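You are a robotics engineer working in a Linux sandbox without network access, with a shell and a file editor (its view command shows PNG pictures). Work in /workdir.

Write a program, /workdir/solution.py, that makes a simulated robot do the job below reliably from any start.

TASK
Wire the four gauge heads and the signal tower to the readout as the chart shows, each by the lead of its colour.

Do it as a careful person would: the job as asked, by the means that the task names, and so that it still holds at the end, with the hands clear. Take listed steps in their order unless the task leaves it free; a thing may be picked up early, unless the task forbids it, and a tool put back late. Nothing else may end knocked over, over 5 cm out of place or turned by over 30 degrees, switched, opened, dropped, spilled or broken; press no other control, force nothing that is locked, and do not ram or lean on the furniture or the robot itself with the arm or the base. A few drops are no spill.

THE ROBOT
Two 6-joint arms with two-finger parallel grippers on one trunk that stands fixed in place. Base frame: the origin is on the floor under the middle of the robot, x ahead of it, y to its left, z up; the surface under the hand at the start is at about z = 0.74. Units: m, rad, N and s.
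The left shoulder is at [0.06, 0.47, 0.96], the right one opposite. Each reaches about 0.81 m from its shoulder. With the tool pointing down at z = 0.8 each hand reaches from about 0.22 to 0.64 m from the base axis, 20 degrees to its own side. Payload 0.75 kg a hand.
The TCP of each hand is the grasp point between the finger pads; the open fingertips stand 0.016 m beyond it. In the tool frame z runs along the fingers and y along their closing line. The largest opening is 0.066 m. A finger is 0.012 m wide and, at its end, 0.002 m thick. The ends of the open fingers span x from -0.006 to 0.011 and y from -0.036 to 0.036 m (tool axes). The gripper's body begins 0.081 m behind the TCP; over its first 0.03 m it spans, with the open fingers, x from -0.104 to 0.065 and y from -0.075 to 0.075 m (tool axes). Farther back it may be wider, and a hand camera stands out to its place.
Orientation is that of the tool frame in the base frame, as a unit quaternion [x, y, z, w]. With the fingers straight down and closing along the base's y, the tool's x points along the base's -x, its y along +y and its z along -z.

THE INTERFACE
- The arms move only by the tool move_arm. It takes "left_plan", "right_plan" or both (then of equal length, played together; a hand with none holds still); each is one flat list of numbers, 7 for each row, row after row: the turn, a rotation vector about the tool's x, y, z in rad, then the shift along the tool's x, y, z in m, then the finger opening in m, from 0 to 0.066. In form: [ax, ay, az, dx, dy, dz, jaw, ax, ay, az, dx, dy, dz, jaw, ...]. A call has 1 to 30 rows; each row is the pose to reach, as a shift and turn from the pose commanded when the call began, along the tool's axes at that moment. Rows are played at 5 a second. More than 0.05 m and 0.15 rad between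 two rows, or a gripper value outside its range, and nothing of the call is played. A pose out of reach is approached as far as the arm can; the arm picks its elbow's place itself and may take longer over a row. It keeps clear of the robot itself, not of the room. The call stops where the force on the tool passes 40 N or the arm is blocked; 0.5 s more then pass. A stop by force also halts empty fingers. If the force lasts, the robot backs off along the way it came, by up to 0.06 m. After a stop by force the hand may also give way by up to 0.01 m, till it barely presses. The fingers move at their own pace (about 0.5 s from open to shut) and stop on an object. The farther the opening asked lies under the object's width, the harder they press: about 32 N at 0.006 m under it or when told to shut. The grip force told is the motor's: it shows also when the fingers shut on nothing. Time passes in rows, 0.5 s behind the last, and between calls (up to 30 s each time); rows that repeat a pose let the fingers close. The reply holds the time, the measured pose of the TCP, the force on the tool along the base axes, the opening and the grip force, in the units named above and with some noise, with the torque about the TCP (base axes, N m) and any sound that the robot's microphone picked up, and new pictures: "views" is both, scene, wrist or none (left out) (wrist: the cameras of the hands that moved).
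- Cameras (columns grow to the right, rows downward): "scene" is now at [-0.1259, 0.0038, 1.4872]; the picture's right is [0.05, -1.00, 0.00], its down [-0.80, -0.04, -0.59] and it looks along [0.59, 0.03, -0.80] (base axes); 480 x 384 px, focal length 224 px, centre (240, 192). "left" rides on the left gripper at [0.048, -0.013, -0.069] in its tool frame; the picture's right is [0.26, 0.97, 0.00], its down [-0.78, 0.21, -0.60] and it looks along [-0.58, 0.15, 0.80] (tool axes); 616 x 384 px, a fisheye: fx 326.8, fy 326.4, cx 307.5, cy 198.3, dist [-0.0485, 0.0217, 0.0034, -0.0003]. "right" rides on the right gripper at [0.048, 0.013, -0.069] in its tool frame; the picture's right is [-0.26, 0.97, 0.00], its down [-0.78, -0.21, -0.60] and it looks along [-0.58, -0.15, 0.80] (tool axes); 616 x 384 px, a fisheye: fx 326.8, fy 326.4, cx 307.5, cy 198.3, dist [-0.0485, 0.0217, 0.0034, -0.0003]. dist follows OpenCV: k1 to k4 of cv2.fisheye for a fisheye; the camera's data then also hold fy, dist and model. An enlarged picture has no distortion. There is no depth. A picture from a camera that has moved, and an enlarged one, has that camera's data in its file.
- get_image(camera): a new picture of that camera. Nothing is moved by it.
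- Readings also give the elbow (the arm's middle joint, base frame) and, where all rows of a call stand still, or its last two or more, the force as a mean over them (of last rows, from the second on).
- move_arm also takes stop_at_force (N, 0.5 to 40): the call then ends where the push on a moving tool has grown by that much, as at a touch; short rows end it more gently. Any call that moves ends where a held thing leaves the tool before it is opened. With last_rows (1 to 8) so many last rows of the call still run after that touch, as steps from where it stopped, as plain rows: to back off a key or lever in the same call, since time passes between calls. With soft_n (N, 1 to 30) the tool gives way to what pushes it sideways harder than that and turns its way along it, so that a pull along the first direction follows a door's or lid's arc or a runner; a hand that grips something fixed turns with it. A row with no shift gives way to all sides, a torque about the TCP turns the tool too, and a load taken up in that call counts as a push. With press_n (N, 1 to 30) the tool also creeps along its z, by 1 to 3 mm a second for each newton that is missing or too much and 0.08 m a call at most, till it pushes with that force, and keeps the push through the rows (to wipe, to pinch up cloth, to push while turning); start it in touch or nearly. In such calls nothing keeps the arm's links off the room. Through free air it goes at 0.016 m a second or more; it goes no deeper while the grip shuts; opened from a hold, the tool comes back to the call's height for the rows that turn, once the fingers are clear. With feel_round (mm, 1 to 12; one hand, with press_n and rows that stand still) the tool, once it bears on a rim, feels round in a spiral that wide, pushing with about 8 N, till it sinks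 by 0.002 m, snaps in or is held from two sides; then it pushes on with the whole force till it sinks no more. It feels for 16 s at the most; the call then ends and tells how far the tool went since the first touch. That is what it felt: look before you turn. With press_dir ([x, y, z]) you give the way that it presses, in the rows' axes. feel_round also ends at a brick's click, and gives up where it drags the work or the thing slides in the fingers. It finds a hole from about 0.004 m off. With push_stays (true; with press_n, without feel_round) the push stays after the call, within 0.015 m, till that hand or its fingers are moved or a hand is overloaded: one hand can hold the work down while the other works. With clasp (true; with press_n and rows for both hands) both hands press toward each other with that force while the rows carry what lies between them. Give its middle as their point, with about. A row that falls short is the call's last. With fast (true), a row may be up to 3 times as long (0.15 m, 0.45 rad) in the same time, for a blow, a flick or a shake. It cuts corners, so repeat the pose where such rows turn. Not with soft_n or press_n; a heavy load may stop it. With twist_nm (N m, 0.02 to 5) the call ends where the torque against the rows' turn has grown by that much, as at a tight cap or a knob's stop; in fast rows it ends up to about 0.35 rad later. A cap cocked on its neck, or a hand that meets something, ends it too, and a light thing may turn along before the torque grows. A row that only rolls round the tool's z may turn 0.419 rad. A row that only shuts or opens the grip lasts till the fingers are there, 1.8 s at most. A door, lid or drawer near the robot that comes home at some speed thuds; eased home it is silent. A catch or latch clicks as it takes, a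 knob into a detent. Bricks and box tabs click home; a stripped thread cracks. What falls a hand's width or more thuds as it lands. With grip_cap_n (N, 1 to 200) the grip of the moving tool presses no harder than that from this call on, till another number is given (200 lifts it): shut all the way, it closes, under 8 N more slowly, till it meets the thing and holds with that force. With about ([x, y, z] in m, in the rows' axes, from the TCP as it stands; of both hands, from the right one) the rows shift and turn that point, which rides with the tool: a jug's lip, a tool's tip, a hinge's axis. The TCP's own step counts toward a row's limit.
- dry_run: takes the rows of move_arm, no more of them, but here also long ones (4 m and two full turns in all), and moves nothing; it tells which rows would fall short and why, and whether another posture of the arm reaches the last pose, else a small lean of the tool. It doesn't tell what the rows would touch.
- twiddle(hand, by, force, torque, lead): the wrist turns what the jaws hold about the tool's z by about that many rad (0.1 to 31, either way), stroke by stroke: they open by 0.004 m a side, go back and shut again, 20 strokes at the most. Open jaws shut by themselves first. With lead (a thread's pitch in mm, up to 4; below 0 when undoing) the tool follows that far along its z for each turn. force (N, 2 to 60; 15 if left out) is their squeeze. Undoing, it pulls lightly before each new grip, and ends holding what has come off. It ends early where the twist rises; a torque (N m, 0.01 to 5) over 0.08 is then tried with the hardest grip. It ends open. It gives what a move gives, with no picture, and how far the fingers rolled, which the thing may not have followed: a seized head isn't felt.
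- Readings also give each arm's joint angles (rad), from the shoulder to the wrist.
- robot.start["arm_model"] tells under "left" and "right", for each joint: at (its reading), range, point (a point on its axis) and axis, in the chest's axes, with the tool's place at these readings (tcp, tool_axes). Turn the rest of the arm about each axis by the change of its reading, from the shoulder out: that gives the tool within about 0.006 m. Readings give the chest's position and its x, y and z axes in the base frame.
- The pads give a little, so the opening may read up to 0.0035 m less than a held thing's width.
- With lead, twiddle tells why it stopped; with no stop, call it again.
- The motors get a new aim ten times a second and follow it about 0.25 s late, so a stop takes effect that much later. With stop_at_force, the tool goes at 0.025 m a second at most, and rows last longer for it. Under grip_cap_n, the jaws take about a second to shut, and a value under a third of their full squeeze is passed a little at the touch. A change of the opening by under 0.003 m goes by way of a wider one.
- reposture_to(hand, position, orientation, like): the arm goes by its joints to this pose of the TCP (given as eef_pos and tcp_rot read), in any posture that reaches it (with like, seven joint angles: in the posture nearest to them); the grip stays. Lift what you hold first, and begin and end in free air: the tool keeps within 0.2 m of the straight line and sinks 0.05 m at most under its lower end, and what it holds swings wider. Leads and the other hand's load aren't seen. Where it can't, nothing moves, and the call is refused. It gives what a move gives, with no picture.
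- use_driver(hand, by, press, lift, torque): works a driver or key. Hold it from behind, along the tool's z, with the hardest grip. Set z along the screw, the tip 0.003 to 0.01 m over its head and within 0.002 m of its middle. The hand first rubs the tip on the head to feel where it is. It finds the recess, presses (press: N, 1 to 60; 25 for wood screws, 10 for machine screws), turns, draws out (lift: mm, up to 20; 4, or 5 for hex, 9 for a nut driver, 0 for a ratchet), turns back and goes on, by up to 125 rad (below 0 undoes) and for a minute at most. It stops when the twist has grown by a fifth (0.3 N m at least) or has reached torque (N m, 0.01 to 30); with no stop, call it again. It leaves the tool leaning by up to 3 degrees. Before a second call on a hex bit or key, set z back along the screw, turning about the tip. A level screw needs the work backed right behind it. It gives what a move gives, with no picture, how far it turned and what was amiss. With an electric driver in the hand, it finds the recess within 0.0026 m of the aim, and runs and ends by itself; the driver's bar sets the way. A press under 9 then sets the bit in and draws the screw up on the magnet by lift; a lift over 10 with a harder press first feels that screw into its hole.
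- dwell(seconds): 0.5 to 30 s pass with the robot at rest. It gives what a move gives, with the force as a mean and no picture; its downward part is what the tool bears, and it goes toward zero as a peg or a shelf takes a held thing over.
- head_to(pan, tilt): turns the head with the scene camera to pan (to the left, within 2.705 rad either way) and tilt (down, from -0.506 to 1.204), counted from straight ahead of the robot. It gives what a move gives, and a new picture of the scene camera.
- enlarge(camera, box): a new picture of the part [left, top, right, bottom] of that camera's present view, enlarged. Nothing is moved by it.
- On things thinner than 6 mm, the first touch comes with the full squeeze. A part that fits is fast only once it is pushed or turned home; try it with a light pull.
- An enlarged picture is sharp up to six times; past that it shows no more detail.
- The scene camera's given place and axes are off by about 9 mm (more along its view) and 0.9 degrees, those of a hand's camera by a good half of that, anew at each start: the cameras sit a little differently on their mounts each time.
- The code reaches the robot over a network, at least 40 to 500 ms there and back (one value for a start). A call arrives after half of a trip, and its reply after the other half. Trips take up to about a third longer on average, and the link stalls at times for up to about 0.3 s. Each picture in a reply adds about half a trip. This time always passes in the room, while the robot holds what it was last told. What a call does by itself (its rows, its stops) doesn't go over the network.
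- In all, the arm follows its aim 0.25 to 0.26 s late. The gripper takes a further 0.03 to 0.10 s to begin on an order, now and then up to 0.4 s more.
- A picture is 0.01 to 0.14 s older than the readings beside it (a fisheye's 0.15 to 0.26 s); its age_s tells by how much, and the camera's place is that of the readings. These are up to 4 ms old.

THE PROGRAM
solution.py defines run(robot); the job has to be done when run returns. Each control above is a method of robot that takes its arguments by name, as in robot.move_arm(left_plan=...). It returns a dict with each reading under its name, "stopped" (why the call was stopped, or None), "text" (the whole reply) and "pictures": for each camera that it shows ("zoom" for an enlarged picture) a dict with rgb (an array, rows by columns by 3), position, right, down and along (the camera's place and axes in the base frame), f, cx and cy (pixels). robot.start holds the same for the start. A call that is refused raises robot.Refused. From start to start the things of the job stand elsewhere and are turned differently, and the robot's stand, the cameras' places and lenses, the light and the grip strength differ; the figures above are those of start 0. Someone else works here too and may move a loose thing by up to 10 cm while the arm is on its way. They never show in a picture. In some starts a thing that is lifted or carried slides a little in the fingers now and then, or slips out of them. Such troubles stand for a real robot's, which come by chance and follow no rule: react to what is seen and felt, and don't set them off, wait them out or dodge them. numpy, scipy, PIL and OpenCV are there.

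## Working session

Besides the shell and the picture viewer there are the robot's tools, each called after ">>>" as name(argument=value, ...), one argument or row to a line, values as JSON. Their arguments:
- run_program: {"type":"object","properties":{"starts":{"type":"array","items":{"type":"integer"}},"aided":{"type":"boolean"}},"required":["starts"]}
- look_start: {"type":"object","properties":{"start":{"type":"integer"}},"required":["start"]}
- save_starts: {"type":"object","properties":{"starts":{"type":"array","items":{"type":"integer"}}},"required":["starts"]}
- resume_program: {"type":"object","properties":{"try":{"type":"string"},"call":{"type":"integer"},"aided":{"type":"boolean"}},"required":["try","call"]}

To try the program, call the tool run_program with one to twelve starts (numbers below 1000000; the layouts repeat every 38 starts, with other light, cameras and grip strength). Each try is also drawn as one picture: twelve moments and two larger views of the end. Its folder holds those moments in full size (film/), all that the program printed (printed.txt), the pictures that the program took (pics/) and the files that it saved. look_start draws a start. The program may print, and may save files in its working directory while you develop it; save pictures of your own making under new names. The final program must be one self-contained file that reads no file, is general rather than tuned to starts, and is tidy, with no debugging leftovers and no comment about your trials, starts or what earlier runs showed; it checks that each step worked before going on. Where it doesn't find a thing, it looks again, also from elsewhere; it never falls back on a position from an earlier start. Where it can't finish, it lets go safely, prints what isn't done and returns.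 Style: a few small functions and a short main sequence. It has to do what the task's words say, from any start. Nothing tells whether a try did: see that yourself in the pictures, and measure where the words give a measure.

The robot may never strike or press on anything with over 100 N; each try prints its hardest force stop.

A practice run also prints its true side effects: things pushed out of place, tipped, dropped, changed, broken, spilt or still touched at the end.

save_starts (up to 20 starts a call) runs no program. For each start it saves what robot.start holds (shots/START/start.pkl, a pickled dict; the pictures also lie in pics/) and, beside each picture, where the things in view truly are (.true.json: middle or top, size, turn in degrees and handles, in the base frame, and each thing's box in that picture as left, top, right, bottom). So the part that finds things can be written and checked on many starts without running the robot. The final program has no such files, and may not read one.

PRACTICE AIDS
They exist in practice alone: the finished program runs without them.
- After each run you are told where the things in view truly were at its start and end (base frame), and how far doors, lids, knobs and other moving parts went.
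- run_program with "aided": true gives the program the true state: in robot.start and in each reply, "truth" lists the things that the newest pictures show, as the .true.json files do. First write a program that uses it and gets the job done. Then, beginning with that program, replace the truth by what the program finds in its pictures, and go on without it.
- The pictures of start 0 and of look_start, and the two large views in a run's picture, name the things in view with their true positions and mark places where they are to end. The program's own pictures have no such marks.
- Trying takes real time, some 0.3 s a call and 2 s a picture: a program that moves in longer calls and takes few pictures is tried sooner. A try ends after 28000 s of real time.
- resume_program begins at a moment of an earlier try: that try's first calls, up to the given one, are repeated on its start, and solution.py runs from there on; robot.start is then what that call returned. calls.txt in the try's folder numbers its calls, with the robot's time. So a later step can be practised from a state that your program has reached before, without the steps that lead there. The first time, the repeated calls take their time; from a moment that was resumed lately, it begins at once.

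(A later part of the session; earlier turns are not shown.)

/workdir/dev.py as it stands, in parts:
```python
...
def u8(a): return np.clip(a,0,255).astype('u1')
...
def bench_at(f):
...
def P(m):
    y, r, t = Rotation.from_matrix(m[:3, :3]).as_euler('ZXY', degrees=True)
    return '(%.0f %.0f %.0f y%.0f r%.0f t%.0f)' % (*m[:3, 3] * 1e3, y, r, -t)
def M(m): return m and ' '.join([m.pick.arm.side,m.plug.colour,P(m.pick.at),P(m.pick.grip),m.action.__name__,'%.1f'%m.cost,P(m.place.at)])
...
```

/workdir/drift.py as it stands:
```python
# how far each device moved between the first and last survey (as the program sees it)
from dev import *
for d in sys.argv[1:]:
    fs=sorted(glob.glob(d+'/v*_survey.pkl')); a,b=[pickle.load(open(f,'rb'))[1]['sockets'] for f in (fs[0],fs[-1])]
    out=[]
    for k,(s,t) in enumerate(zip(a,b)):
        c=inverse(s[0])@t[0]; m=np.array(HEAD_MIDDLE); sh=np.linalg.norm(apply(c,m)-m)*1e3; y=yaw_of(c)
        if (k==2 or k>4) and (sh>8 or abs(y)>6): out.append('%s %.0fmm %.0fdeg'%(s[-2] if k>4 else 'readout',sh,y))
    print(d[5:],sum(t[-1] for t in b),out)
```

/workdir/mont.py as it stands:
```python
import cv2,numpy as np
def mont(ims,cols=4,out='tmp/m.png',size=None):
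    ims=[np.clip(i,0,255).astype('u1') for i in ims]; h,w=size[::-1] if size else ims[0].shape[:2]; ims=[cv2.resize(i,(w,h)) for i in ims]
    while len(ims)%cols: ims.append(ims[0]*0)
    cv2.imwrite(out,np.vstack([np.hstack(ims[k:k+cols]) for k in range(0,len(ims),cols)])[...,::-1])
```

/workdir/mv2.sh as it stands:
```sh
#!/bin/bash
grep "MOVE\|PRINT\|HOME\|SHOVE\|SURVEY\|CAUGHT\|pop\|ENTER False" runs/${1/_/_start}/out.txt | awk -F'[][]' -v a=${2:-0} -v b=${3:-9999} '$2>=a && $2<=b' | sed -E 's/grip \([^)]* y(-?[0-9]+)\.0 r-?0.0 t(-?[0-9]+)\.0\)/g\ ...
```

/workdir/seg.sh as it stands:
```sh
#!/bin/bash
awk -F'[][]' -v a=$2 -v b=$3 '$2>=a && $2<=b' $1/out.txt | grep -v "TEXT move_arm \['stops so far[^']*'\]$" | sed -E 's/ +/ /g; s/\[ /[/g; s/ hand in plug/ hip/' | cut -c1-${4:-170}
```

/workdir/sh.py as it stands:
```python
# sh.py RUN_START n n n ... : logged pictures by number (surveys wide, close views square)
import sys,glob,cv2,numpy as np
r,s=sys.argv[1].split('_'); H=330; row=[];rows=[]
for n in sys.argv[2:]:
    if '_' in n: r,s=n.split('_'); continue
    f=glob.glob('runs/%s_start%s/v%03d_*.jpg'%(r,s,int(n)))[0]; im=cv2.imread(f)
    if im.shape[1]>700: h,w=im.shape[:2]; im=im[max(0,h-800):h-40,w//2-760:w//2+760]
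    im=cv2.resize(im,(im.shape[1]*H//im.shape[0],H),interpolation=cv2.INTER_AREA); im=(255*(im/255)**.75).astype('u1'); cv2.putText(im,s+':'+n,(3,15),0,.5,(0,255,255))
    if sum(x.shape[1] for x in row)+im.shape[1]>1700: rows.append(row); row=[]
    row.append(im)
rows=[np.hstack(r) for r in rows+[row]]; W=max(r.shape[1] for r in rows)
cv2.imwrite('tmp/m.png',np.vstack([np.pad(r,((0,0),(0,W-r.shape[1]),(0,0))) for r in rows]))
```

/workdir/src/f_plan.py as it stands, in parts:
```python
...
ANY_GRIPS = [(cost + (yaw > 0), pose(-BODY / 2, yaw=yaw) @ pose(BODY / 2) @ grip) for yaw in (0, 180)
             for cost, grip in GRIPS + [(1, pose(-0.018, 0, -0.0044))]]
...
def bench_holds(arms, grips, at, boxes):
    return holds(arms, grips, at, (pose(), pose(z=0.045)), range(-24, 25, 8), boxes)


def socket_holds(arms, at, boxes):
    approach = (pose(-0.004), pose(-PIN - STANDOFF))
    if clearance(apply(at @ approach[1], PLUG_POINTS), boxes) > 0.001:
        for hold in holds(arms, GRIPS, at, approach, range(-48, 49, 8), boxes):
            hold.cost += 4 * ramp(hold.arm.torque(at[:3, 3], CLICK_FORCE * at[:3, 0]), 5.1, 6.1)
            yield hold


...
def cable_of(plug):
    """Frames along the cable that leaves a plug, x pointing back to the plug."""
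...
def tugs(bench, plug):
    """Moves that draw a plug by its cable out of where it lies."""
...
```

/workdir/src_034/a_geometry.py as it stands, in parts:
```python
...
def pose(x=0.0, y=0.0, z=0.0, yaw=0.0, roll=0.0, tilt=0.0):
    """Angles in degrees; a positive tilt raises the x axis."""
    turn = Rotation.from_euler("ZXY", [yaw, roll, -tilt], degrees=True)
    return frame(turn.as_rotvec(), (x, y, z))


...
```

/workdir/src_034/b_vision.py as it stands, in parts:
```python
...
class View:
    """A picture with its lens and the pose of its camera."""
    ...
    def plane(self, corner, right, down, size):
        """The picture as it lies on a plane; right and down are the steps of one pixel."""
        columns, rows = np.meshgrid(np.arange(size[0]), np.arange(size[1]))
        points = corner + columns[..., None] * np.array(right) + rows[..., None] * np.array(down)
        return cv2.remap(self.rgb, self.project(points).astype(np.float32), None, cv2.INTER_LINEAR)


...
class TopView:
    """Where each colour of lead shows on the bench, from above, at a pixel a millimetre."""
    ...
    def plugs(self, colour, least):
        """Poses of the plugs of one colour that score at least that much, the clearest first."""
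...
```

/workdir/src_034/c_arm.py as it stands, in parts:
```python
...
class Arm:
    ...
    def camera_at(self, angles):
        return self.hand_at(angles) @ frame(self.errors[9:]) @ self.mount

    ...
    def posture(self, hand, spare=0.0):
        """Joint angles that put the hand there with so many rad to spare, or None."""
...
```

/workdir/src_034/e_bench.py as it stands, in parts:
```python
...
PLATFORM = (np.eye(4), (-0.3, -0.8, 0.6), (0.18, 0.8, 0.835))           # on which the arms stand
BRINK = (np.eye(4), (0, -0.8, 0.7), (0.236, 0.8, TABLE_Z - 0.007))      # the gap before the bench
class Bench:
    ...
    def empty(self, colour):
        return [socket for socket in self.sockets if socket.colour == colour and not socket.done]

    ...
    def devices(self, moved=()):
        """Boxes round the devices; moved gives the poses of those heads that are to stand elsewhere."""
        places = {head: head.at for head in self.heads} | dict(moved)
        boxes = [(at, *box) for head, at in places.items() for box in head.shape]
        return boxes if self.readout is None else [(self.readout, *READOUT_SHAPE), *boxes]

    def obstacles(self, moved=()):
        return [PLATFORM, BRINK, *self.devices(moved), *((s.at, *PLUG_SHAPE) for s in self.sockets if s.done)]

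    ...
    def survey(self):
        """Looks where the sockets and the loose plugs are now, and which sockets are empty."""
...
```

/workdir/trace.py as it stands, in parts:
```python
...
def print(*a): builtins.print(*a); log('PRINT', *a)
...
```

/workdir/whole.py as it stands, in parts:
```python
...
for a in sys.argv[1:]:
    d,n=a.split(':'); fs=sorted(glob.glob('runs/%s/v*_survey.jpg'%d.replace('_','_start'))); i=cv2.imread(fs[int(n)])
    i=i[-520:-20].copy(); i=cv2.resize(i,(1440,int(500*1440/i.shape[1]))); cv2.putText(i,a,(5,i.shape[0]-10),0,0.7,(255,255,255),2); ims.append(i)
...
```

View /workdir/tmp/m.png

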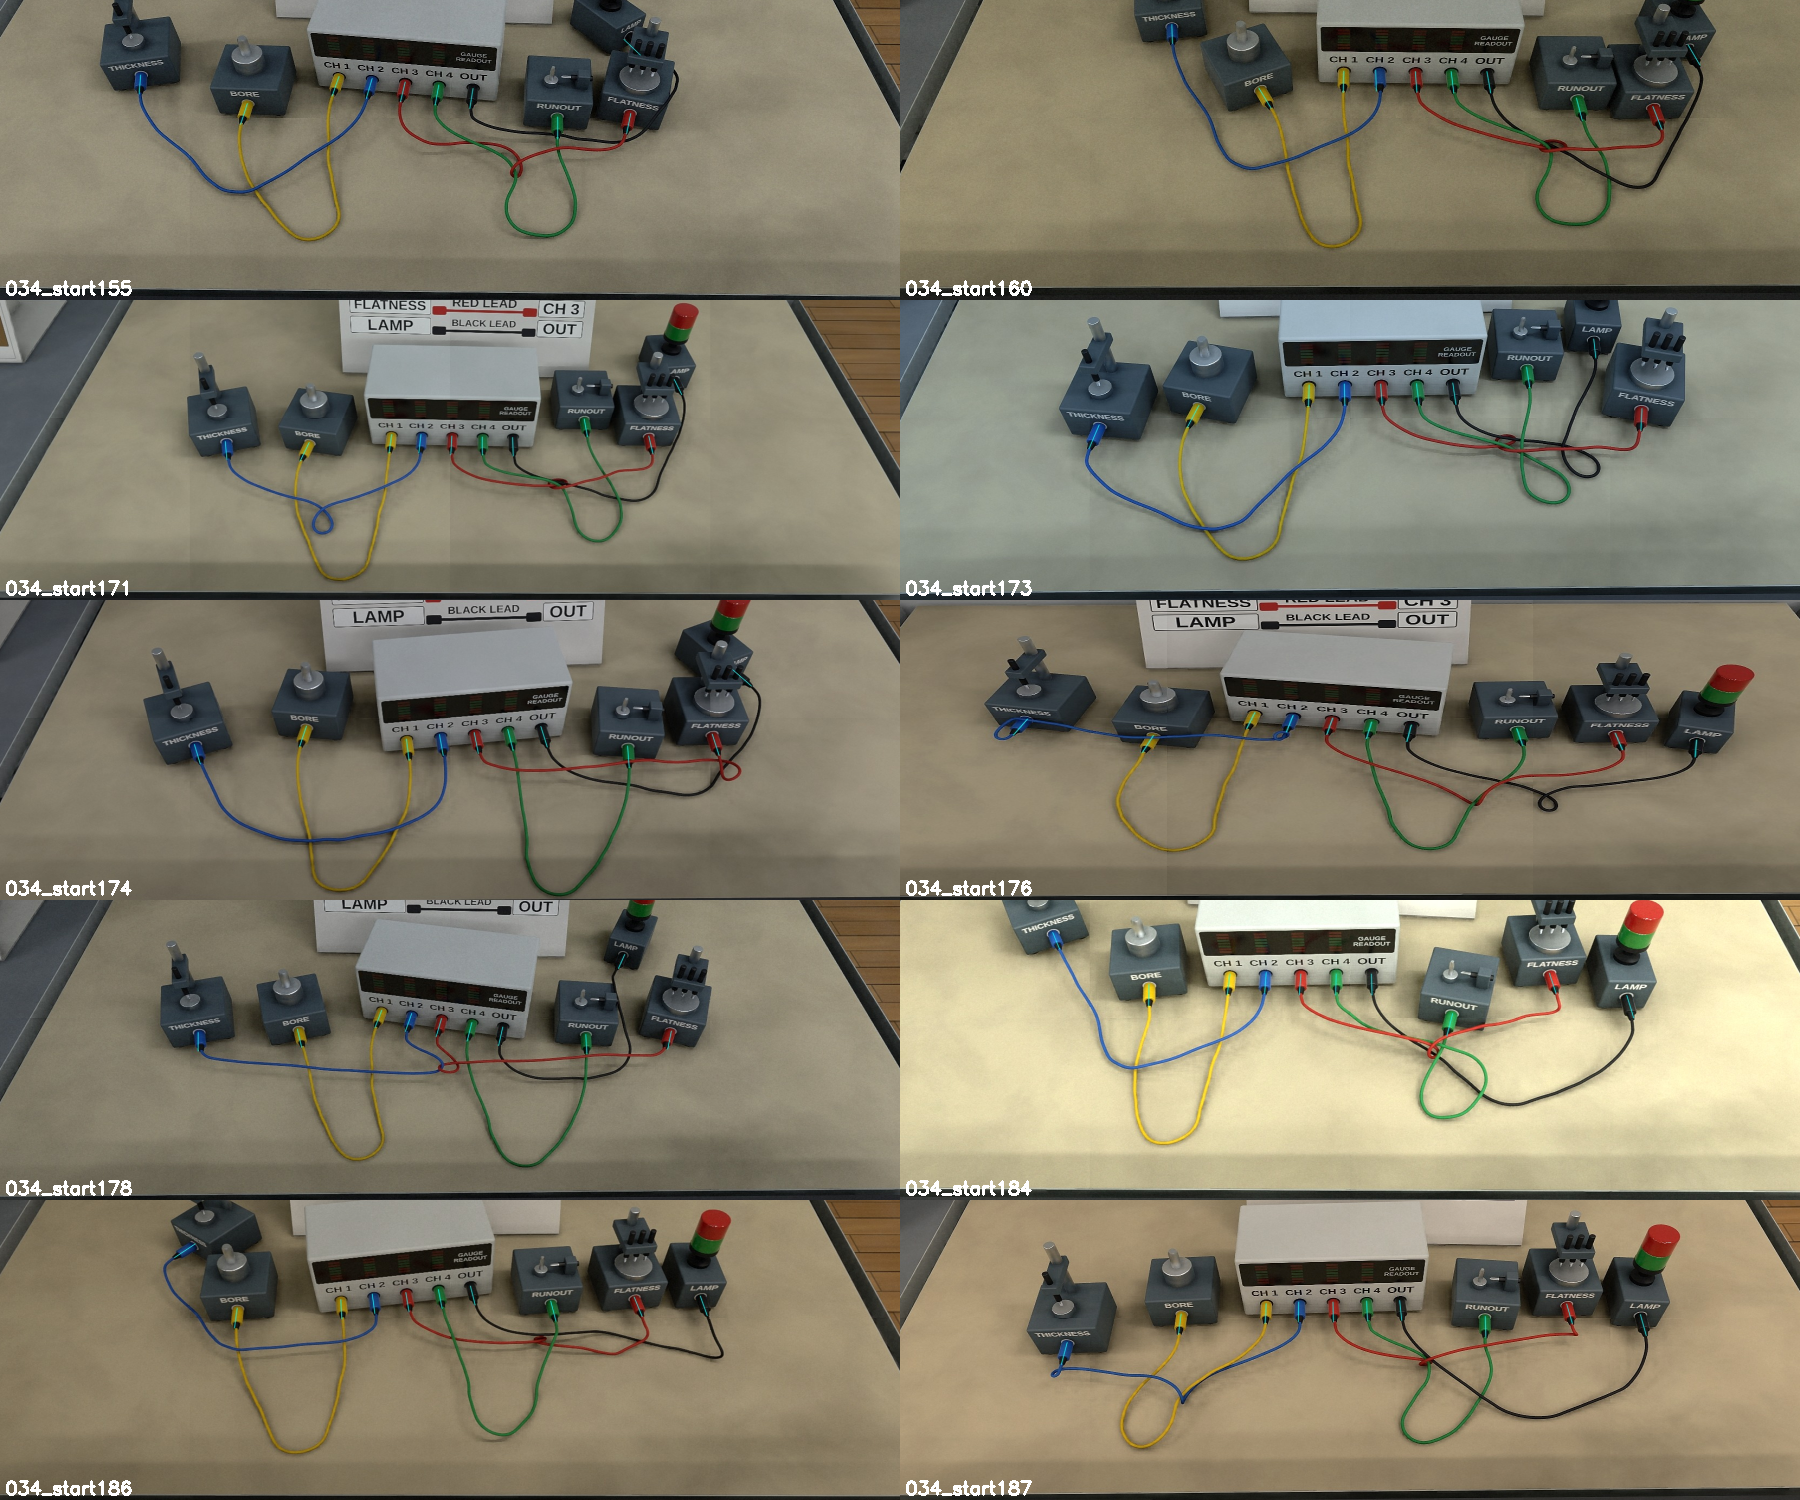

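>>> run_program(
  starts=[38000,76001,114002,152004,190005,228006,266007,304009,342010,380011],
)

```text
start 38000: the program ran to its end; ended at 780 s after 607 calls; force stops 0; side effects: none; picture: runs/035_start38000/film.png
truly, at the start (base frame, m): blue lead middle [0.29, -0.102, 0.743]; blue plug middle [0.262, 0.031, 0.747], turned 175.0 degrees; blue plug middle [0.306, 0.033, 0.747], turned 26.0 degrees; yellow lead middle [0.328, 0.363, 0.743]; yellow plug middle [0.367, 0.232, 0.747], turned 31.0 degrees; yellow plug middle [0.406, 0.251, 0.747], turned -157.0 degrees; green lead middle [0.345, -0.294, 0.743]; green plug middle [0.31, -0.162, 0.747], turned 177.0 degrees; green plug middle [0.354, -0.158, 0.747], turned 15.0 degrees; red lead middle [0.419, -0.081, 0.743]; red plug middle [0.401, 0.027, 0.747], turned -176.0 degrees; red plug middle [0.444, 0.033, 0.747], turned 177.0 degrees; black lead middle [0.468, -0.293, 0.743]; black plug middle [0.421, -0.168, 0.747], turned -171.0 degrees; black plug middle [0.463, -0.157, 0.747], turned 17.0 degrees; runout head middle [0.568, -0.179, 0.787], turned -96.0 degrees
truly, at the end (base frame, m): blue lead middle [0.456, 0.207, 0.756]; blue plug middle [0.617, 0.35, 0.77], turned -55.0 degrees; blue plug middle [0.496, 0.06, 0.77], turned 95.0 degrees; yellow lead middle [0.384, 0.159, 0.751]; yellow plug middle [0.493, 0.106, 0.77], turned 97.0 degrees; yellow plug middle [0.534, 0.217, 0.77], turned 102.0 degrees; green lead middle [0.375, -0.109, 0.753]; green plug middle [0.5, -0.032, 0.77], turned -76.0 degrees; green plug middle [0.51, -0.174, 0.77], turned -94.0 degrees; red lead middle [0.412, -0.126, 0.759]; red plug middle [0.51, -0.296, 0.77], turned -94.0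 degrees; red plug middle [0.499, 0.014, 0.77], turned -88.0 degrees; black lead middle [0.439, -0.202, 0.762]; black plug middle [0.499, -0.384, 0.77], turned 80.0 degrees; black plug middle [0.503, -0.077, 0.77], turned 93.0 degrees; signal tower middle [0.556, -0.39, 0.814], turned -96.0 degrees
Looking again: the socket for the red plug is not where it was.

start 76001: the program ran to its end; ended at 600 s after 475 calls; force stops 0; side effects: none; picture: runs/035_start76001/film.png
truly, at the start (base frame, m): blue lead middle [0.376, 0.026, 0.743]; blue plug middle [0.28, 0.122, 0.747], turned -149.0 degrees; blue plug middle [0.316, 0.148, 0.747], turned 46.0 degrees; yellow lead middle [0.475, 0.397, 0.743]; yellow plug middle [0.429, 0.268, 0.747], turned -6.0 degrees; yellow plug middle [0.472, 0.26, 0.747], turned 167.0 degrees; green lead middle [0.27, -0.335, 0.743]; green plug middle [0.313, -0.206, 0.747], turned -26.0 degrees; green plug middle [0.352, -0.226, 0.747], turned -26.0 degrees; red lead middle [0.479, 0.017, 0.743]; red plug middle [0.415, 0.137, 0.747], turned -168.0 degrees; red plug middle [0.457, 0.151, 0.747], turned -169.0 degrees; black lead middle [0.402, -0.241, 0.743]; black plug middle [0.41, -0.105, 0.747], turned 161.0 degrees; black plug middle [0.453, -0.115, 0.747], turned -5.0 degrees; runout head middle [0.555, -0.128, 0.787], turned -89.0 degrees
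truly, at the end (base frame, m): blue lead middle [0.448, 0.246, 0.758]; blue plug middle [0.584, 0.398, 0.771], turned -65.0 degrees; blue plug middle [0.531, 0.108, 0.77], turned -90.0 degrees; yellow lead middle [0.4, 0.219, 0.751]; yellow plug middle [0.528, 0.153, 0.77], turned -82.0 degrees; yellow plug middle [0.532, 0.268, 0.77], turned 82.0 degrees; green lead middle [0.415, -0.093, 0.756]; green plug middle [0.539, 0.016, 0.77], turned -87.0 degrees; green plug middle [0.496, -0.13, 0.77], turned 99.0 degrees; red lead middle [0.459, -0.095, 0.764]; red plug middle [0.534, 0.062, 0.77], turned -108.0 degrees; red plug middle [0.498, -0.252, 0.77], turned 89.0 degrees; black lead middle [0.466, -0.189, 0.756]; black plug middle [0.542, -0.03, 0.77], turned 104.0 degrees; signal tower middle [0.589, -0.364, 0.814], turned -104.0 degrees
Looking again: the black plug cannot be pushed in as it is held.

start 114002: the program ran to its end; ended at 733 s after 518 calls; force stops 0; side effects: none; picture: runs/035_start114002/film.png
truly, at the start (base frame, m): blue lead middle [0.222, -0.018, 0.743]; blue plug middle [0.215, 0.118, 0.747], turned 165.0 degrees; blue plug middle [0.258, 0.113, 0.747], turned 20.0 degrees; yellow lead middle [0.238, 0.38, 0.743]; yellow plug middle [0.239, 0.243, 0.747], turned 15.0 degrees; yellow plug middle [0.282, 0.25, 0.747], turned -173.0 degrees; green lead middle [0.25, -0.214, 0.744]; green plug middle [0.226, -0.079, 0.747], turned 2.0 degrees; green plug middle [0.269, -0.081, 0.747], turned -5.0 degrees; red lead middle [0.411, 0.168, 0.743]; red plug middle [0.408, 0.271, 0.747], turned -146.0 degrees; red plug middle [0.443, 0.297, 0.747], turned -160.0 degrees; black lead middle [0.294, -0.183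, 0.743]; black plug middle [0.338, -0.055, 0.747], turned -16.0 degrees; black plug middle [0.377, -0.075, 0.747], turned -7.0 degrees; bore head middle [0.54, 0.331, 0.797], turned -68.0 degrees
truly, at the end (base frame, m): blue lead middle [0.307, 0.035, 0.752]; blue plug middle [0.212, 0.119, 0.748], turned -10.0 degrees; blue plug middle [0.446, 0.152, 0.77], turned -86.0 degrees; yellow lead middle [0.345, 0.262, 0.752]; yellow plug middle [0.486, 0.309, 0.769], turned -89.0 degrees; yellow plug middle [0.438, 0.198, 0.77], turned -77.0 degrees; green lead middle [0.327, -0.038, 0.753]; green plug middle [0.461, 0.061, 0.77], turned -77.0 degrees; green plug middle [0.411, -0.089, 0.77], turned -93.0 degrees; red lead middle [0.45, -0.083, 0.775]; red plug middle [0.453, 0.106, 0.77], turned -72.0 degrees; black lead middle [0.393, -0.153, 0.753]; black plug middle [0.47, 0.016, 0.77], turned -79.0 degrees; black plug middle [0.531, -0.293, 0.77], turned 82.0 degrees; thickness head middle [0.456, 0.489, 0.815], turned -71.0 degrees; bore head middle [0.54, 0.331, 0.797], turned -68.0 degrees
Looking again: the fingers missed the green cable.
Looking again: the fingers missed the red cable.
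Looking again: something holds the red plug back.
Not done: the blue lead is plugged in at 1 of its 2 ends.

start 152004: the program ran to its end; ended at 542 s after 455 calls; force stops 0; side effects: none; picture: runs/035_start152004/film.png
truly, at the start (base frame, m): blue lead middle [0.364, -0.033, 0.744]; blue plug middle [0.289, 0.085, 0.747], turned 23.0 degrees; blue plug middle [0.335, 0.096, 0.747], turned 29.0 degrees; yellow lead middle [0.443, 0.411, 0.743]; yellow plug middle [0.37, 0.295, 0.747], turned -18.0 degrees; yellow plug middle [0.41, 0.278, 0.747], turned 154.0 degrees; green lead middle [0.369, -0.272, 0.744]; green plug middle [0.286, -0.163, 0.747], turned 27.0 degrees; green plug middle [0.324, -0.143, 0.747], turned 29.0 degrees; red lead middle [0.386, 0.036, 0.743]; red plug middle [0.37, 0.172, 0.747], turned 173.0 degrees; red plug middle [0.414, 0.17, 0.747], turned 173.0 degrees; black lead middle [0.385, -0.28, 0.745]; black plug middle [0.409, -0.14, 0.747], turned 164.0 degrees; black plug middle [0.445, -0.166, 0.747], turned -11.0 degrees; gauge readout middle [0.541, 0.063, 0.8], turned -87.0 degrees
truly, at the end (base frame, m): blue lead middle [0.451, 0.206, 0.778]; blue plug middle [0.465, 0.104, 0.77], turned -84.0 degrees; blue plug middle [0.498, 0.416, 0.77], turned -21.0 degrees; yellow lead middle [0.403, 0.24, 0.752]; yellow plug middle [0.541, 0.254, 0.77], turned 117.0 degrees; yellow plug middle [0.463, 0.151, 0.77], turned 83.0 degrees; green lead middle [0.372, -0.081, 0.754]; green plug middle [0.483, -0.125, 0.77], turned 74.0 degrees; green plug middle [0.471, 0.013, 0.77], turned -80.0 degrees; red lead middle [0.487, -0.064, 0.791]; red plug middle [0.468, 0.059, 0.77], turned 88.0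 degrees; red plug middle [0.622, -0.221, 0.771], turned 99.0 degrees; black lead middle [0.393, -0.193, 0.753]; black plug middle [0.473, -0.033, 0.77], turned 92.0 degrees; thickness head middle [0.556, 0.424, 0.815], turned -83.0 degrees; signal tower middle [0.58, -0.366, 0.814], turned -107.0 degrees

start 190005: the program ran to its end; ended at 751 s after 602 calls; force stops 3, the hardest at 40 N; side effects: none; picture: runs/035_start190005/film.png
truly, at the start (base frame, m): blue lead middle [0.363, 0.071, 0.743]; blue plug middle [0.303, 0.193, 0.747], turned -168.0 degrees; blue plug middle [0.344, 0.206, 0.747], turned 28.0 degrees; yellow lead middle [0.429, 0.336, 0.743]; yellow plug middle [0.404, 0.208, 0.747], turned -11.0 degrees; yellow plug middle [0.446, 0.198, 0.747], turned 165.0 degrees; green lead middle [0.348, -0.351, 0.743]; green plug middle [0.298, -0.225, 0.747], turned -172.0 degrees; green plug middle [0.341, -0.216, 0.747], turned 18.0 degrees; red lead middle [0.333, -0.112, 0.743]; red plug middle [0.387, 0.013, 0.747], turned 141.0 degrees; red plug middle [0.424, -0.011, 0.747], turned 140.0 degrees; black lead middle [0.463, -0.323, 0.743]; black plug middle [0.419, -0.195, 0.747], turned -175.0 degrees; black plug middle [0.462, -0.187, 0.747], turned 16.0 degrees; gauge readout middle [0.539, 0.015, 0.8], turned -87.0 degrees
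truly, at the end (base frame, m): blue lead middle [0.347, 0.185, 0.754]; blue plug middle [0.455, 0.337, 0.77], turned 105.0 degrees; blue plug middle [0.463, 0.058, 0.77], turned 96.0 degrees; yellow lead middle [0.341, 0.148, 0.752]; yellow plug middle [0.461, 0.103, 0.77], turned -86.0 degrees; yellow plug middle [0.475, 0.229, 0.77], turned -92.0 degrees; green lead middle [0.369, -0.151, 0.754]; green plug middle [0.467, -0.035, 0.77], turned 101.0 degrees; green plug middle [0.514, -0.19, 0.77], turned -89.0 degrees; red lead middle [0.379, -0.149, 0.756]; red plug middle [0.486, -0.306, 0.77], turned 95.0 degrees; red plug middle [0.466, 0.011, 0.77], turned 94.0 degrees; black lead middle [0.375, -0.242, 0.755]; black plug middle [0.471, -0.081, 0.77], turned -86.0 degrees; black plug middle [0.493, -0.394, 0.77], turned -77.0 degrees; thickness head middle [0.511, 0.351, 0.815], turned -76.0 degrees
Looking again: the red plug did not click.
Looking again: the right arm fell short (stopped in row 1 (right hand): the force on the tool passed its limit at 40 N (the readings are from after the stop); the commanded pose is now the measured one).
Looking again: the right arm fell short (stopped in row 1 (right hand): the force on the tool passed its limit at 40 N (the readings are from after the stop); the commanded pose is now the measured one).
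Looking again: the right arm fell short (stopped in row 1 (right hand): the force on the tool passed its limit at 40 N (the readings are from after the stop); the commanded pose is now the measured one).

start 228006: the program ran to its end; ended at 653 s after 495 calls; force stops 0; side effects: none; picture: runs/035_start228006/film.png
truly, at the start (base frame, m): blue lead middle [0.335, 0.042, 0.748]; blue plug middle [0.274, 0.162, 0.747], turned -163.0 degrees; blue plug middle [0.315, 0.175, 0.747], turned 22.0 degrees; yellow lead middle [0.47, 0.373, 0.743]; yellow plug middle [0.381, 0.27, 0.747], turned -27.0 degrees; yellow plug middle [0.418, 0.247, 0.747], turned 145.0 degrees; green lead middle [0.38, -0.321, 0.744]; green plug middle [0.299, -0.213, 0.748], turned -125.0 degrees; green plug middle [0.336, -0.191, 0.748], turned -122.0 degrees; red lead middle [0.311, -0.087, 0.743]; red plug middle [0.373, 0.034, 0.747], turned 138.0 degrees; red plug middle [0.409, 0.007, 0.747], turned 117.0 degrees; black lead middle [0.347, -0.3, 0.744]; black plug middle [0.412, -0.181, 0.747], turned -36.0 degrees; black plug middle [0.446, -0.207, 0.747], turned -39.0 degrees; gauge readout middle [0.531, 0.004, 0.8], turned -94.0 degrees
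truly, at the end (base frame, m): blue lead middle [0.431, 0.17, 0.771]; blue plug middle [0.461, 0.054, 0.77], turned 89.0 degrees; blue plug middle [0.526, 0.363, 0.77], turned 99.0 degrees; yellow lead middle [0.339, 0.165, 0.753]; yellow plug middle [0.464, 0.1, 0.77], turned -99.0 degrees; yellow plug middle [0.478, 0.224, 0.77], turned 80.0 degrees; green lead middle [0.372, -0.13, 0.752]; green plug middle [0.507, -0.185, 0.77], turned -92.0 degrees; green plug middle [0.455, -0.037, 0.77], turned 85.0 degrees; red lead middle [0.417, -0.101, 0.77]; red plug middle [0.493, -0.296, 0.77], turned 81.0 degrees; red plug middle [0.457, 0.009, 0.77], turned 85.0 degrees; black lead middle [0.377, -0.243, 0.756]; black plug middle [0.452, -0.083, 0.77], turned -89.0 degrees; signal tower middle [0.551, -0.418, 0.814], turned -107.0 degrees; flatness head middle [0.551, -0.305, 0.81], turned -97.0 degrees
Looking again: another lead is caught on the red plug.
Looking again: another lead is caught on the blue plug.

start 266007: the program ran to its end; ended at 524 s after 403 calls; force stops 0; side effects: none; picture: runs/035_start266007/film.png
truly, at the start (base frame, m): blue lead middle [0.253, 0.011, 0.742]; blue plug middle [0.28, 0.145, 0.747], turned -21.0 degrees; blue plug middle [0.321, 0.129, 0.747], turned -21.0 degrees; yellow lead middle [0.306, 0.333, 0.743]; yellow plug middle [0.335, 0.199, 0.747], turned 26.0 degrees; yellow plug middle [0.376, 0.215, 0.747], turned -161.0 degrees; green lead middle [0.294, -0.314, 0.744]; green plug middle [0.276, -0.177, 0.747], turned 5.0 degrees; green plug middle [0.316, -0.182, 0.747], turned -3.0 degrees; red lead middle [0.397, -0.051, 0.743]; red plug middle [0.37, 0.082, 0.747], turned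 176.0 degrees; red plug middle [0.414, 0.084, 0.747], turned 175.0 degrees; black lead middle [0.346, -0.328, 0.744]; black plug middle [0.378, -0.195, 0.747], turned 159.0 degrees; black plug middle [0.418, -0.212, 0.747], turned 157.0 degrees; gauge readout middle [0.537, -0.002, 0.8], turned -96.0 degrees
truly, at the end (base frame, m): blue lead middle [0.431, 0.204, 0.766]; blue plug middle [0.469, 0.052, 0.77], turned -103.0 degrees; blue plug middle [0.557, 0.344, 0.77], turned -69.0 degrees; yellow lead middle [0.354, 0.179, 0.752]; yellow plug middle [0.475, 0.097, 0.77], turned -93.0 degrees; yellow plug middle [0.495, 0.23, 0.77], turned -96.0 degrees; green lead middle [0.453, -0.169, 0.755]; green plug middle [0.501, -0.195, 0.77], turned -94.0 degrees; green plug middle [0.46, -0.04, 0.77], turned -80.0 degrees; red lead middle [0.424, -0.159, 0.768]; red plug middle [0.465, 0.005, 0.77], turned -100.0 degrees; red plug middle [0.514, -0.296, 0.77], turned 81.0 degrees; black lead middle [0.433, -0.243, 0.765]; black plug middle [0.456, -0.086, 0.77], turned 85.0 degrees; signal tower middle [0.575, -0.414, 0.814], turned -124.0 degrees; flatness head middle [0.572, -0.301, 0.81], turned -94.0 degrees

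start 304009: the program ran to its end; ended at 671 s after 499 calls; force stops 0; side effects: none; picture: runs/035_start304009/film.png
truly, at the start (base frame, m): blue lead middle [0.34, 0.073, 0.743]; blue plug middle [0.333, 0.209, 0.747], turned 169.0 degrees; blue plug middle [0.377, 0.204, 0.747], turned 5.0 degrees; yellow lead middle [0.467, 0.463, 0.743]; yellow plug middle [0.439, 0.334, 0.747], turned -10.0 degrees; yellow plug middle [0.481, 0.325, 0.747], turned 166.0 degrees; green lead middle [0.376, -0.218, 0.743]; green plug middle [0.346, -0.085, 0.747], turned 179.0 degrees; green plug middle [0.389, -0.082, 0.747], turned 9.0 degrees; red lead middle [0.45, 0.003, 0.743]; red plug middle [0.441, 0.14, 0.747], turned 154.0 degrees; red plug middle [0.481, 0.122, 0.747], turned 119.0 degrees; black lead middle [0.501, -0.247, 0.743]; black plug middle [0.436, -0.127, 0.747], turned -167.0 degrees; black plug middle [0.477, -0.113, 0.747], turned 25.0 degrees; bore head middle [0.561, 0.333, 0.797], turned -87.0 degrees
truly, at the end (base frame, m): blue lead middle [0.438, 0.289, 0.762]; blue plug middle [0.532, 0.153, 0.77], turned 88.0 degrees; blue plug middle [0.522, 0.445, 0.77], turned -76.0 degrees; yellow lead middle [0.39, 0.241, 0.752]; yellow plug middle [0.534, 0.199, 0.77], turned 80.0 degrees; yellow plug middle [0.502, 0.329, 0.77], turned -78.0 degrees; green lead middle [0.391, -0.002, 0.753]; green plug middle [0.525, 0.061, 0.77], turned 85.0 degrees; green plug middle [0.517, -0.086, 0.77], turned -100.0 degrees; red lead middle [0.477, -0.073, 0.756]; red plug middle [0.552, -0.205, 0.77], turned -94.0 degrees; red plug middle [0.528, 0.107, 0.77], turned 86.0 degrees; black lead middle [0.474, -0.137, 0.754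]; black plug middle [0.565, -0.297, 0.77], turned -114.0 degrees; black plug middle [0.521, 0.015, 0.77], turned 87.0 degrees; thickness head middle [0.575, 0.469, 0.815], turned -65.0 degrees
Looking again: the green plug did not click.

start 342010: the program ran to its end; ended at 756 s after 599 calls; force stops 0; side effects: none; picture: runs/035_start342010/film.png
truly, at the start (base frame, m): blue lead middle [0.344, 0.013, 0.743]; blue plug middle [0.288, 0.138, 0.747], turned 160.0 degrees; blue plug middle [0.331, 0.147, 0.747], turned 17.0 degrees; yellow lead middle [0.347, 0.36, 0.743]; yellow plug middle [0.379, 0.227, 0.747], turned 27.0 degrees; yellow plug middle [0.419, 0.244, 0.747], turned -160.0 degrees; green lead middle [0.356, -0.321, 0.743]; green plug middle [0.308, -0.194, 0.747], turned -173.0 degrees; green plug middle [0.351, -0.185, 0.747], turned 25.0 degrees; red lead middle [0.427, -0.024, 0.744]; red plug middle [0.428, 0.108, 0.747], turned 169.0 degrees; red plug middle [0.476, 0.107, 0.747], turned 165.0 degrees; black lead middle [0.44, -0.318, 0.743]; black plug middle [0.438, -0.182, 0.747], turned 151.0 degrees; black plug middle [0.481, -0.189, 0.747], turned -3.0 degrees; gauge readout middle [0.594, 0.02, 0.8], turned -79.0 degrees
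truly, at the end (base frame, m): blue lead middle [0.407, 0.186, 0.76]; blue plug middle [0.513, 0.052, 0.77], turned 107.0 degrees; blue plug middle [0.463, 0.353, 0.77], turned -88.0 degrees; yellow lead middle [0.38, 0.17, 0.753]; yellow plug middle [0.505, 0.097, 0.77], turned -70.0 degrees; yellow plug middle [0.512, 0.241, 0.77], turned 59.0 degrees; green lead middle [0.427, -0.169, 0.758]; green plug middle [0.531, -0.039, 0.77], turned -81.0 degrees; green plug middle [0.533, -0.182, 0.77], turned 150.0 degrees; red lead middle [0.435, -0.15, 0.762]; red plug middle [0.522, 0.006, 0.77], turned 102.0 degrees; red plug middle [0.474, -0.295, 0.771], turned -180.0 degrees; black lead middle [0.467, -0.253, 0.755]; black plug middle [0.538, -0.084, 0.77], turned -79.0 degrees; thickness head middle [0.52, 0.368, 0.815], turned -75.0 degrees; flatness head middle [0.532, -0.302, 0.81], turned -97.0 degrees
Looking again: the red plug cannot be pushed in as it is held.
Looking again: the blue plug cannot be pushed in as it is held.

start 380011: the program ran to its end; ended at 654 s after 470 calls; force stops 0; side effects: none; picture: runs/035_start380011/film.png
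truly, at the start (base frame, m): blue lead middle [0.41, 0.091, 0.743]; blue plug middle [0.345, 0.21, 0.747], turned -165.0 degrees; blue plug middle [0.386, 0.225, 0.747], turned 31.0 degrees; yellow lead middle [0.51, 0.511, 0.743]; yellow plug middle [0.455, 0.386, 0.747], turned -9.0 degrees; yellow plug middle [0.497, 0.375, 0.747], turned 163.0 degrees; green lead middle [0.44, -0.261, 0.744]; green plug middle [0.369, -0.157, 0.747], turned 23.0 degrees; green plug middle [0.399, -0.122, 0.747], turned 20.0 degrees; red lead middle [0.51, 0.139, 0.743]; red plug middle [0.472, 0.269, 0.747], turned -179.0 degrees; red plug middle [0.516, 0.274, 0.747], turned 180.0 degrees; black lead middle [0.475, -0.248, 0.745]; black plug middle [0.456, -0.115, 0.747], turned 173.0 degrees; black plug middle [0.504, -0.114, 0.747], turned 178.0 degrees; runout head middle [0.618, -0.082, 0.787], turned -102.0 degrees
truly, at the end (base frame, m): blue lead middle [0.493, 0.334, 0.762]; blue plug middle [0.554, 0.165, 0.77], turned 91.0 degrees; blue plug middle [0.594, 0.476, 0.77], turned -101.0 degrees; yellow lead middle [0.448, 0.272, 0.753]; yellow plug middle [0.557, 0.211, 0.77], turned -91.0 degrees; yellow plug middle [0.6, 0.303, 0.77], turned 93.0 degrees; green lead middle [0.468, -0.057, 0.755]; green plug middle [0.547, 0.073, 0.77], turned -94.0 degrees; green plug middle [0.562, -0.07, 0.77], turned 75.0 degrees; red lead middle [0.493, -0.041, 0.761]; red plug middle [0.551, 0.119, 0.77], turned -100.0 degrees; red plug middle [0.562, -0.197, 0.769], turned -83.0 degrees; black lead middle [0.517, -0.146, 0.754]; black plug middle [0.544, 0.027, 0.77], turned 86.0 degrees
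```

```bash
cd /workdir; ./mv2.sh 035_114002 | cut -c1-150 | tail -14; ls runs/035_start114002/*survey.jpg | sed 's/.*\/v//;s/_survey.jpg//' | tr '\n' ' '; python3 drift.py runs/035_* | cut -c1-200; N=$(ls runs/035_start114002/*survey.jpg | sed 's/.*\/v//;s/_survey.jpg//' | tail -2 | tr '\n' ' '); python3 sh.py 035_114002 2 $N
```

```text
[261] HOME red 1 left (-0.9 -1.1 0.1 y-0.8 r0.9 t-0.6) True 2 [-11.3, 0.8, 1.7]
[272] v053  left red (420 215 742 y58 r-8.0) g-0,29 tug (345 165 y58) costs 8.1 0.4 0.0 tangle 0.09
[293] v054  left red (388 245 y111) g180,29 hand_over (310 -150 y90 r-8.0) costs 8.2 1.3 1.0 tangle 0.06
[316] v058  right red (277 -130 y-159) g-0,23 connect (590 -189 y8.3) costs 2.2 0.0 0.1 tangle 0.05
[335] PRINT Looking again: something holds the red plug back.
[349] v067  right red (290 -131 y-77) g-0,23 connect (590 -189 y8.5) costs 9.6 0.0 0.1 tangle 0.42
[368] HOME red 2 right (-0.3 0.2 0.1 y-0.7 r0.6 t-1.1) True 1 [-15.4, -5.3, 3.9]
[379] v076  left yellow (289 240 y-80) g-0,23 connect (455 199 y9.8) costs 3.3 0.0 0.0 tangle 0.16
[400] HOME yellow 1 left (0.1 -0.1 -0.3 y-0.6 r0.9 t-0.6) True 3 [-9.5, -2.7, 1.3]
[411] v085  left yellow (245 231 y-70 r-16) g-0,15 connect (504 313 y21 r-16) costs 3.7 1.0 0.6 tangle 0.06
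[431] HOME yellow 2 left (-1.8 -1.3 -1.5 y-0.3 r-15 t-0.9) True 2 [-11.1, -4.0, 0.8]
[442] v094  left blue (264 127 y82 r8.0) g-0,23 connect (463 154 y9.2) costs 1.8 0.1 0.0 tangle 0.05
[485] HOME blue 1 left (0.4 -0.9 -0.3 y-0.6 r0.5 t-0.4) True 3 [-13.1, -0.1, 2.8]
[496] v103 [518] PRINT Not done: the blue lead is plugged in at 1 of its 2 ends.
002 011 020 029 030 039 040 044 053 054 058 067 076 085 094 103 035_start114002 9 []
035_start152004 10 []
035_start190005 10 []
035_start228006 10 []
035_start266007 10 []
035_start304009 10 []
035_start342010 10 ['black 28mm 17deg']
035_start38000 10 []
035_start380011 10 ['black 35mm 1deg']
035_start76001 10 []
```

View /workdir/tmp/m.png

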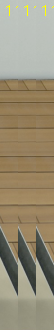

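```bash
cd /workdir; sed -i 's/w\/\/2-760:/max(0,w\/\/2-760):/' sh.py; cat > t56.py <<'E'
from dev import *
b,v=bench_at('runs/035_start114002/v103_survey.pkl'); b.survey(); print(v.rgb.shape,[(p.colour,P(p.at)) for p in b.plugs])
print([P(x) for x in b.top.plugs('blue',1.0)])
for s in b.empty('blue'): print(P(s.at),[(h.arm.side,round(h.cost,1)) for h in socket_holds(b.arms,s.at,b.obstacles())])
for p in b.plugs: print([(h.arm.side,round(h.cost,1),P(h.grip),h.roll) for h in bench_holds(b.arms,ANY_GRIPS,p.at,b.obstacles())],[P(a) for a in itertools.islice(cable_of(p),0,40,3)],[M(m) for m in tugs(b,p)][:3])
b0,v0=bench_at('runs/035_start114002/v002_survey.pkl')
cv2.imwrite('tmp/m.png',cv2.resize(np.vstack([u8(v0.rgb[-420:]),u8(v.rgb[-560:])]),None,fx=.8,fy=.8)[...,::-1])
E
python3 t56.py
```

```text
(768, 1440, 3) []
['(487 160 747 y10 r0 t-0)', '(444 150 747 y-165 r0 t-0)']
(420 474 770 y18 r0 t-0) [('left', np.float64(0.0)), ('left', np.float64(0.4)), ('left', np.float64(0.3)), ('left', np.float64(0.7))]
```

View /workdir/tmp/m.png

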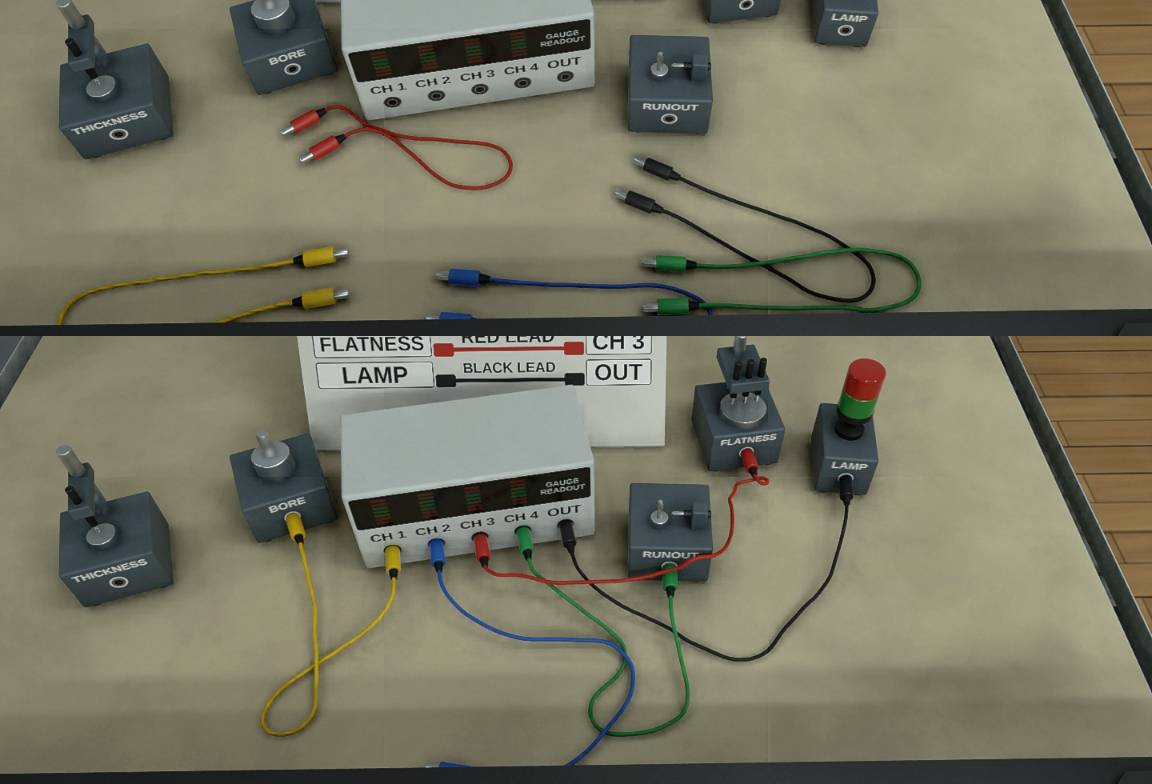

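```bash
cd /workdir; ./seg.sh runs/035_start114002 496 519 130 | cut -c1-130; ls runs/035_start114002/pics | tail -24 | tr '\n' ' '; grep "MOVE\|SURVEY" runs/035_start114002/out.txt | tail -3 | cut -c1-200; grep -c "y-90.0 r0.0\|y90.0 r0.0\|y-90.0 r-0.0" runs/035_start114002/out.txt
```

```text
[496] SURVEY v103_survey.jpg done 9 plugs 0 t 872
[497] go l 13 (290.0 80.0 900.0 y-90.0 r0.0 t0.0) err [-1.2 2.9 -4.4] F [-2.5, 3.9, -0.2] 0.0658 
[499] go l 3 (290.0 200.0 900.0 y-90.0 r0.0 t0.0) err [-0.5 1.5 -4.5] F [2.7, -3.3, -0.1] 0.0658 
[501] go l 3 (290.0 320.0 900.0 y-90.0 r0.0 t-0.0) err [0.1 -0.7 0. ] F [2.7, -2.2, -0.7] 0.0658 
[503] go l 3 (290.0 440.0 900.0 y-90.0 r-0.0 t0.0) err [-0.4 -2.7 0.2] F [2.2, -1.4, -1.0] 0.0658 
[505] go l 3 (290.0 560.0 900.0 y-90.0 r-0.0 t0.0) err [1.6 -3.8 0.7] F [-3.3, -0.5, -0.9] 0.0658 
[507] go l 14 (280.0 500.0 1030.0 y0.0 r0.0 t0.0) err [-0.5 0.1 -0.5] F [-0.3, 0.8, -2.7] 0.0658 
[508] go r 13 (290.0 -80.0 900.0 y90.0 r-0.0 t0.0) err [-1. 3.3 7. ] F [-2.7, -4.5, -0.5] 0.0658 
[510] go r 3 (290.0 -200.0 900.0 y90.0 r-0.0 t0.0) err [1.2 2. -0.8] F [2.1, 3.5, -0.3] 0.0658 
[512] go r 3 (290.0 -320.0 900.0 y90.0 r-0.0 t-0.0) err [-0.2 0.4 0.8] F [2.8, 3.0, 0.2] 0.0658 
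[514] go r 3 (290.0 -440.0 900.0 y90.0 r0.0 t0.0) err [-0.5 -0.6 -0.4] F [3.1, 0.7, 0.4] 0.0658 
[516] go r 3 (290.0 -560.0 900.0 y90.0 r-0.0 t0.0) err [-2.9 2.4 -5.1] F [-3.0, 0.8, 0.0] 0.0658 
[518] go r 14 (280.0 -500.0 1030.0 y0.0 r-0.0 t0.0) err [-0.9 -1.9 -0.3] F [0.6, 0.0, -2.0] 0.0658 
[518] PRINT Not done: the blue lead is plugged in at 1 of its 2 ends.
[518] END t 902 732.8
536_zoom.json 536_zoom.png 537_zoom.json 537_zoom.png 539_left.json 539_left.png 541_left.json 541_left.png 543_left.json 543_left.png 545_left.json 545_left.png 547_left.json 547_left.png 550_right.json 550_right.png 552_right.json 552_right.png 554_right.json 554_right.png 556_right.json 556_right.png 558_right.json 558_right.png [442] SURVEY v094_survey.jpg done 8 plugs 1 t 797
[464] MOVE left blue (264.9 127.1 747.3 y82.8 r8.0 t-0.0) grip (-20.0 0.0 -4.4 y-0.0 r0.0 t23.0) connect (463.7 154.4 770.0 y9.2 r0.0 t-0.0) costs 1.8 0.1 0.0 tangle 0.05
[496] SURVEY v103_survey.jpg done 9 plugs 0 t 872
14
```

```bash
cd /workdir; cat > t57.py <<'E'
from dev import *
import json
b,v=bench_at('runs/035_start114002/v103_survey.pkl'); b.survey(); ims=[]; tops=[]
for n,arm,hand in (('539_left',b.arms[0],pose(.2888,.0829,.8956,-90)),('541_left',b.arms[0],pose(.2895,.2015,.8955,-90)),('550_right',b.arms[1],pose(.289,-.0767,.907,90))):
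    pic=dict(b.robot.start['pictures'][arm.side]); pic['rgb']=cv2.imread('runs/035_start114002/pics/%s.png'%n)[...,::-1]
    view=View(pic,arm.camera_at(arm.posture(hand))); ims.append(pic['rgb'])
    top=TopView(view,[PLATFORM,BRINK,*b.devices()]); 
    for least in (1.6,1.4,1.2,1.0,.8): print(n,least,[P(x) for x in top.plugs('blue',least)])
    t=u8(view.plane(top.CORNER,(.001,0,0),(0,.001,0),(700,1400)))[670:978,40:232].transpose(1,0,2)[::-1,::-1]; tops.append(cv2.resize(t,None,fx=2,fy=2))
cv2.imwrite('tmp/m.png',np.vstack([np.hstack(ims),np.hstack(tops)])[...,::-1])
E
python3 t57.py
```

```text
539_left 1.6 []
539_left 1.4 ['(484 154 747 y10 r0 t-0)']
539_left 1.2 ['(484 154 747 y10 r0 t-0)', '(440 144 747 y-165 r0 t-0)']
539_left 1.0 ['(484 154 747 y10 r0 t-0)', '(440 144 747 y-165 r0 t-0)']
539_left 0.8 ['(484 154 747 y10 r0 t-0)', '(440 144 747 y-165 r0 t-0)']
541_left 1.6 ['(485 144 747 y10 r0 t-0)']
541_left 1.4 ['(485 144 747 y10 r0 t-0)']
541_left 1.2 ['(485 144 747 y10 r0 t-0)', '(217 130 747 y85 r0 t-0)', '(441 139 747 y-180 r0 t-0)']
541_left 1.0 ['(485 144 747 y10 r0 t-0)', '(217 130 747 y85 r0 t-0)', '(441 139 747 y-180 r0 t-0)']
541_left 0.8 ['(485 144 747 y10 r0 t-0)', '(217 130 747 y85 r0 t-0)', '(441 139 747 y-180 r0 t-0)', '(216 144 747 y90 r0 t-0)', '(499 143 747 y-0 r0 t-0)', '(209 87 747 y-105 r0 t-0)']
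550_right 1.6 []
550_right 1.4 ['(218 135 747 y80 r0 t-0)']
550_right 1.2 ['(218 135 747 y80 r0 t-0)', '(480 177 747 y10 r0 t-0)']
550_right 1.0 ['(218 135 747 y80 r0 t-0)', '(480 177 747 y10 r0 t-0)', '(437 167 747 y-165 r0 t-0)', '(216 92 747 y-90 r0 t-0)', '(217 150 747 y90 r0 t-0)']
550_right 0.8 ['(218 135 747 y80 r0 t-0)', '(480 177 747 y10 r0 t-0)', '(437 167 747 y-165 r0 t-0)', '(216 92 747 y-90 r0 t-0)', '(217 150 747 y90 r0 t-0)']
```

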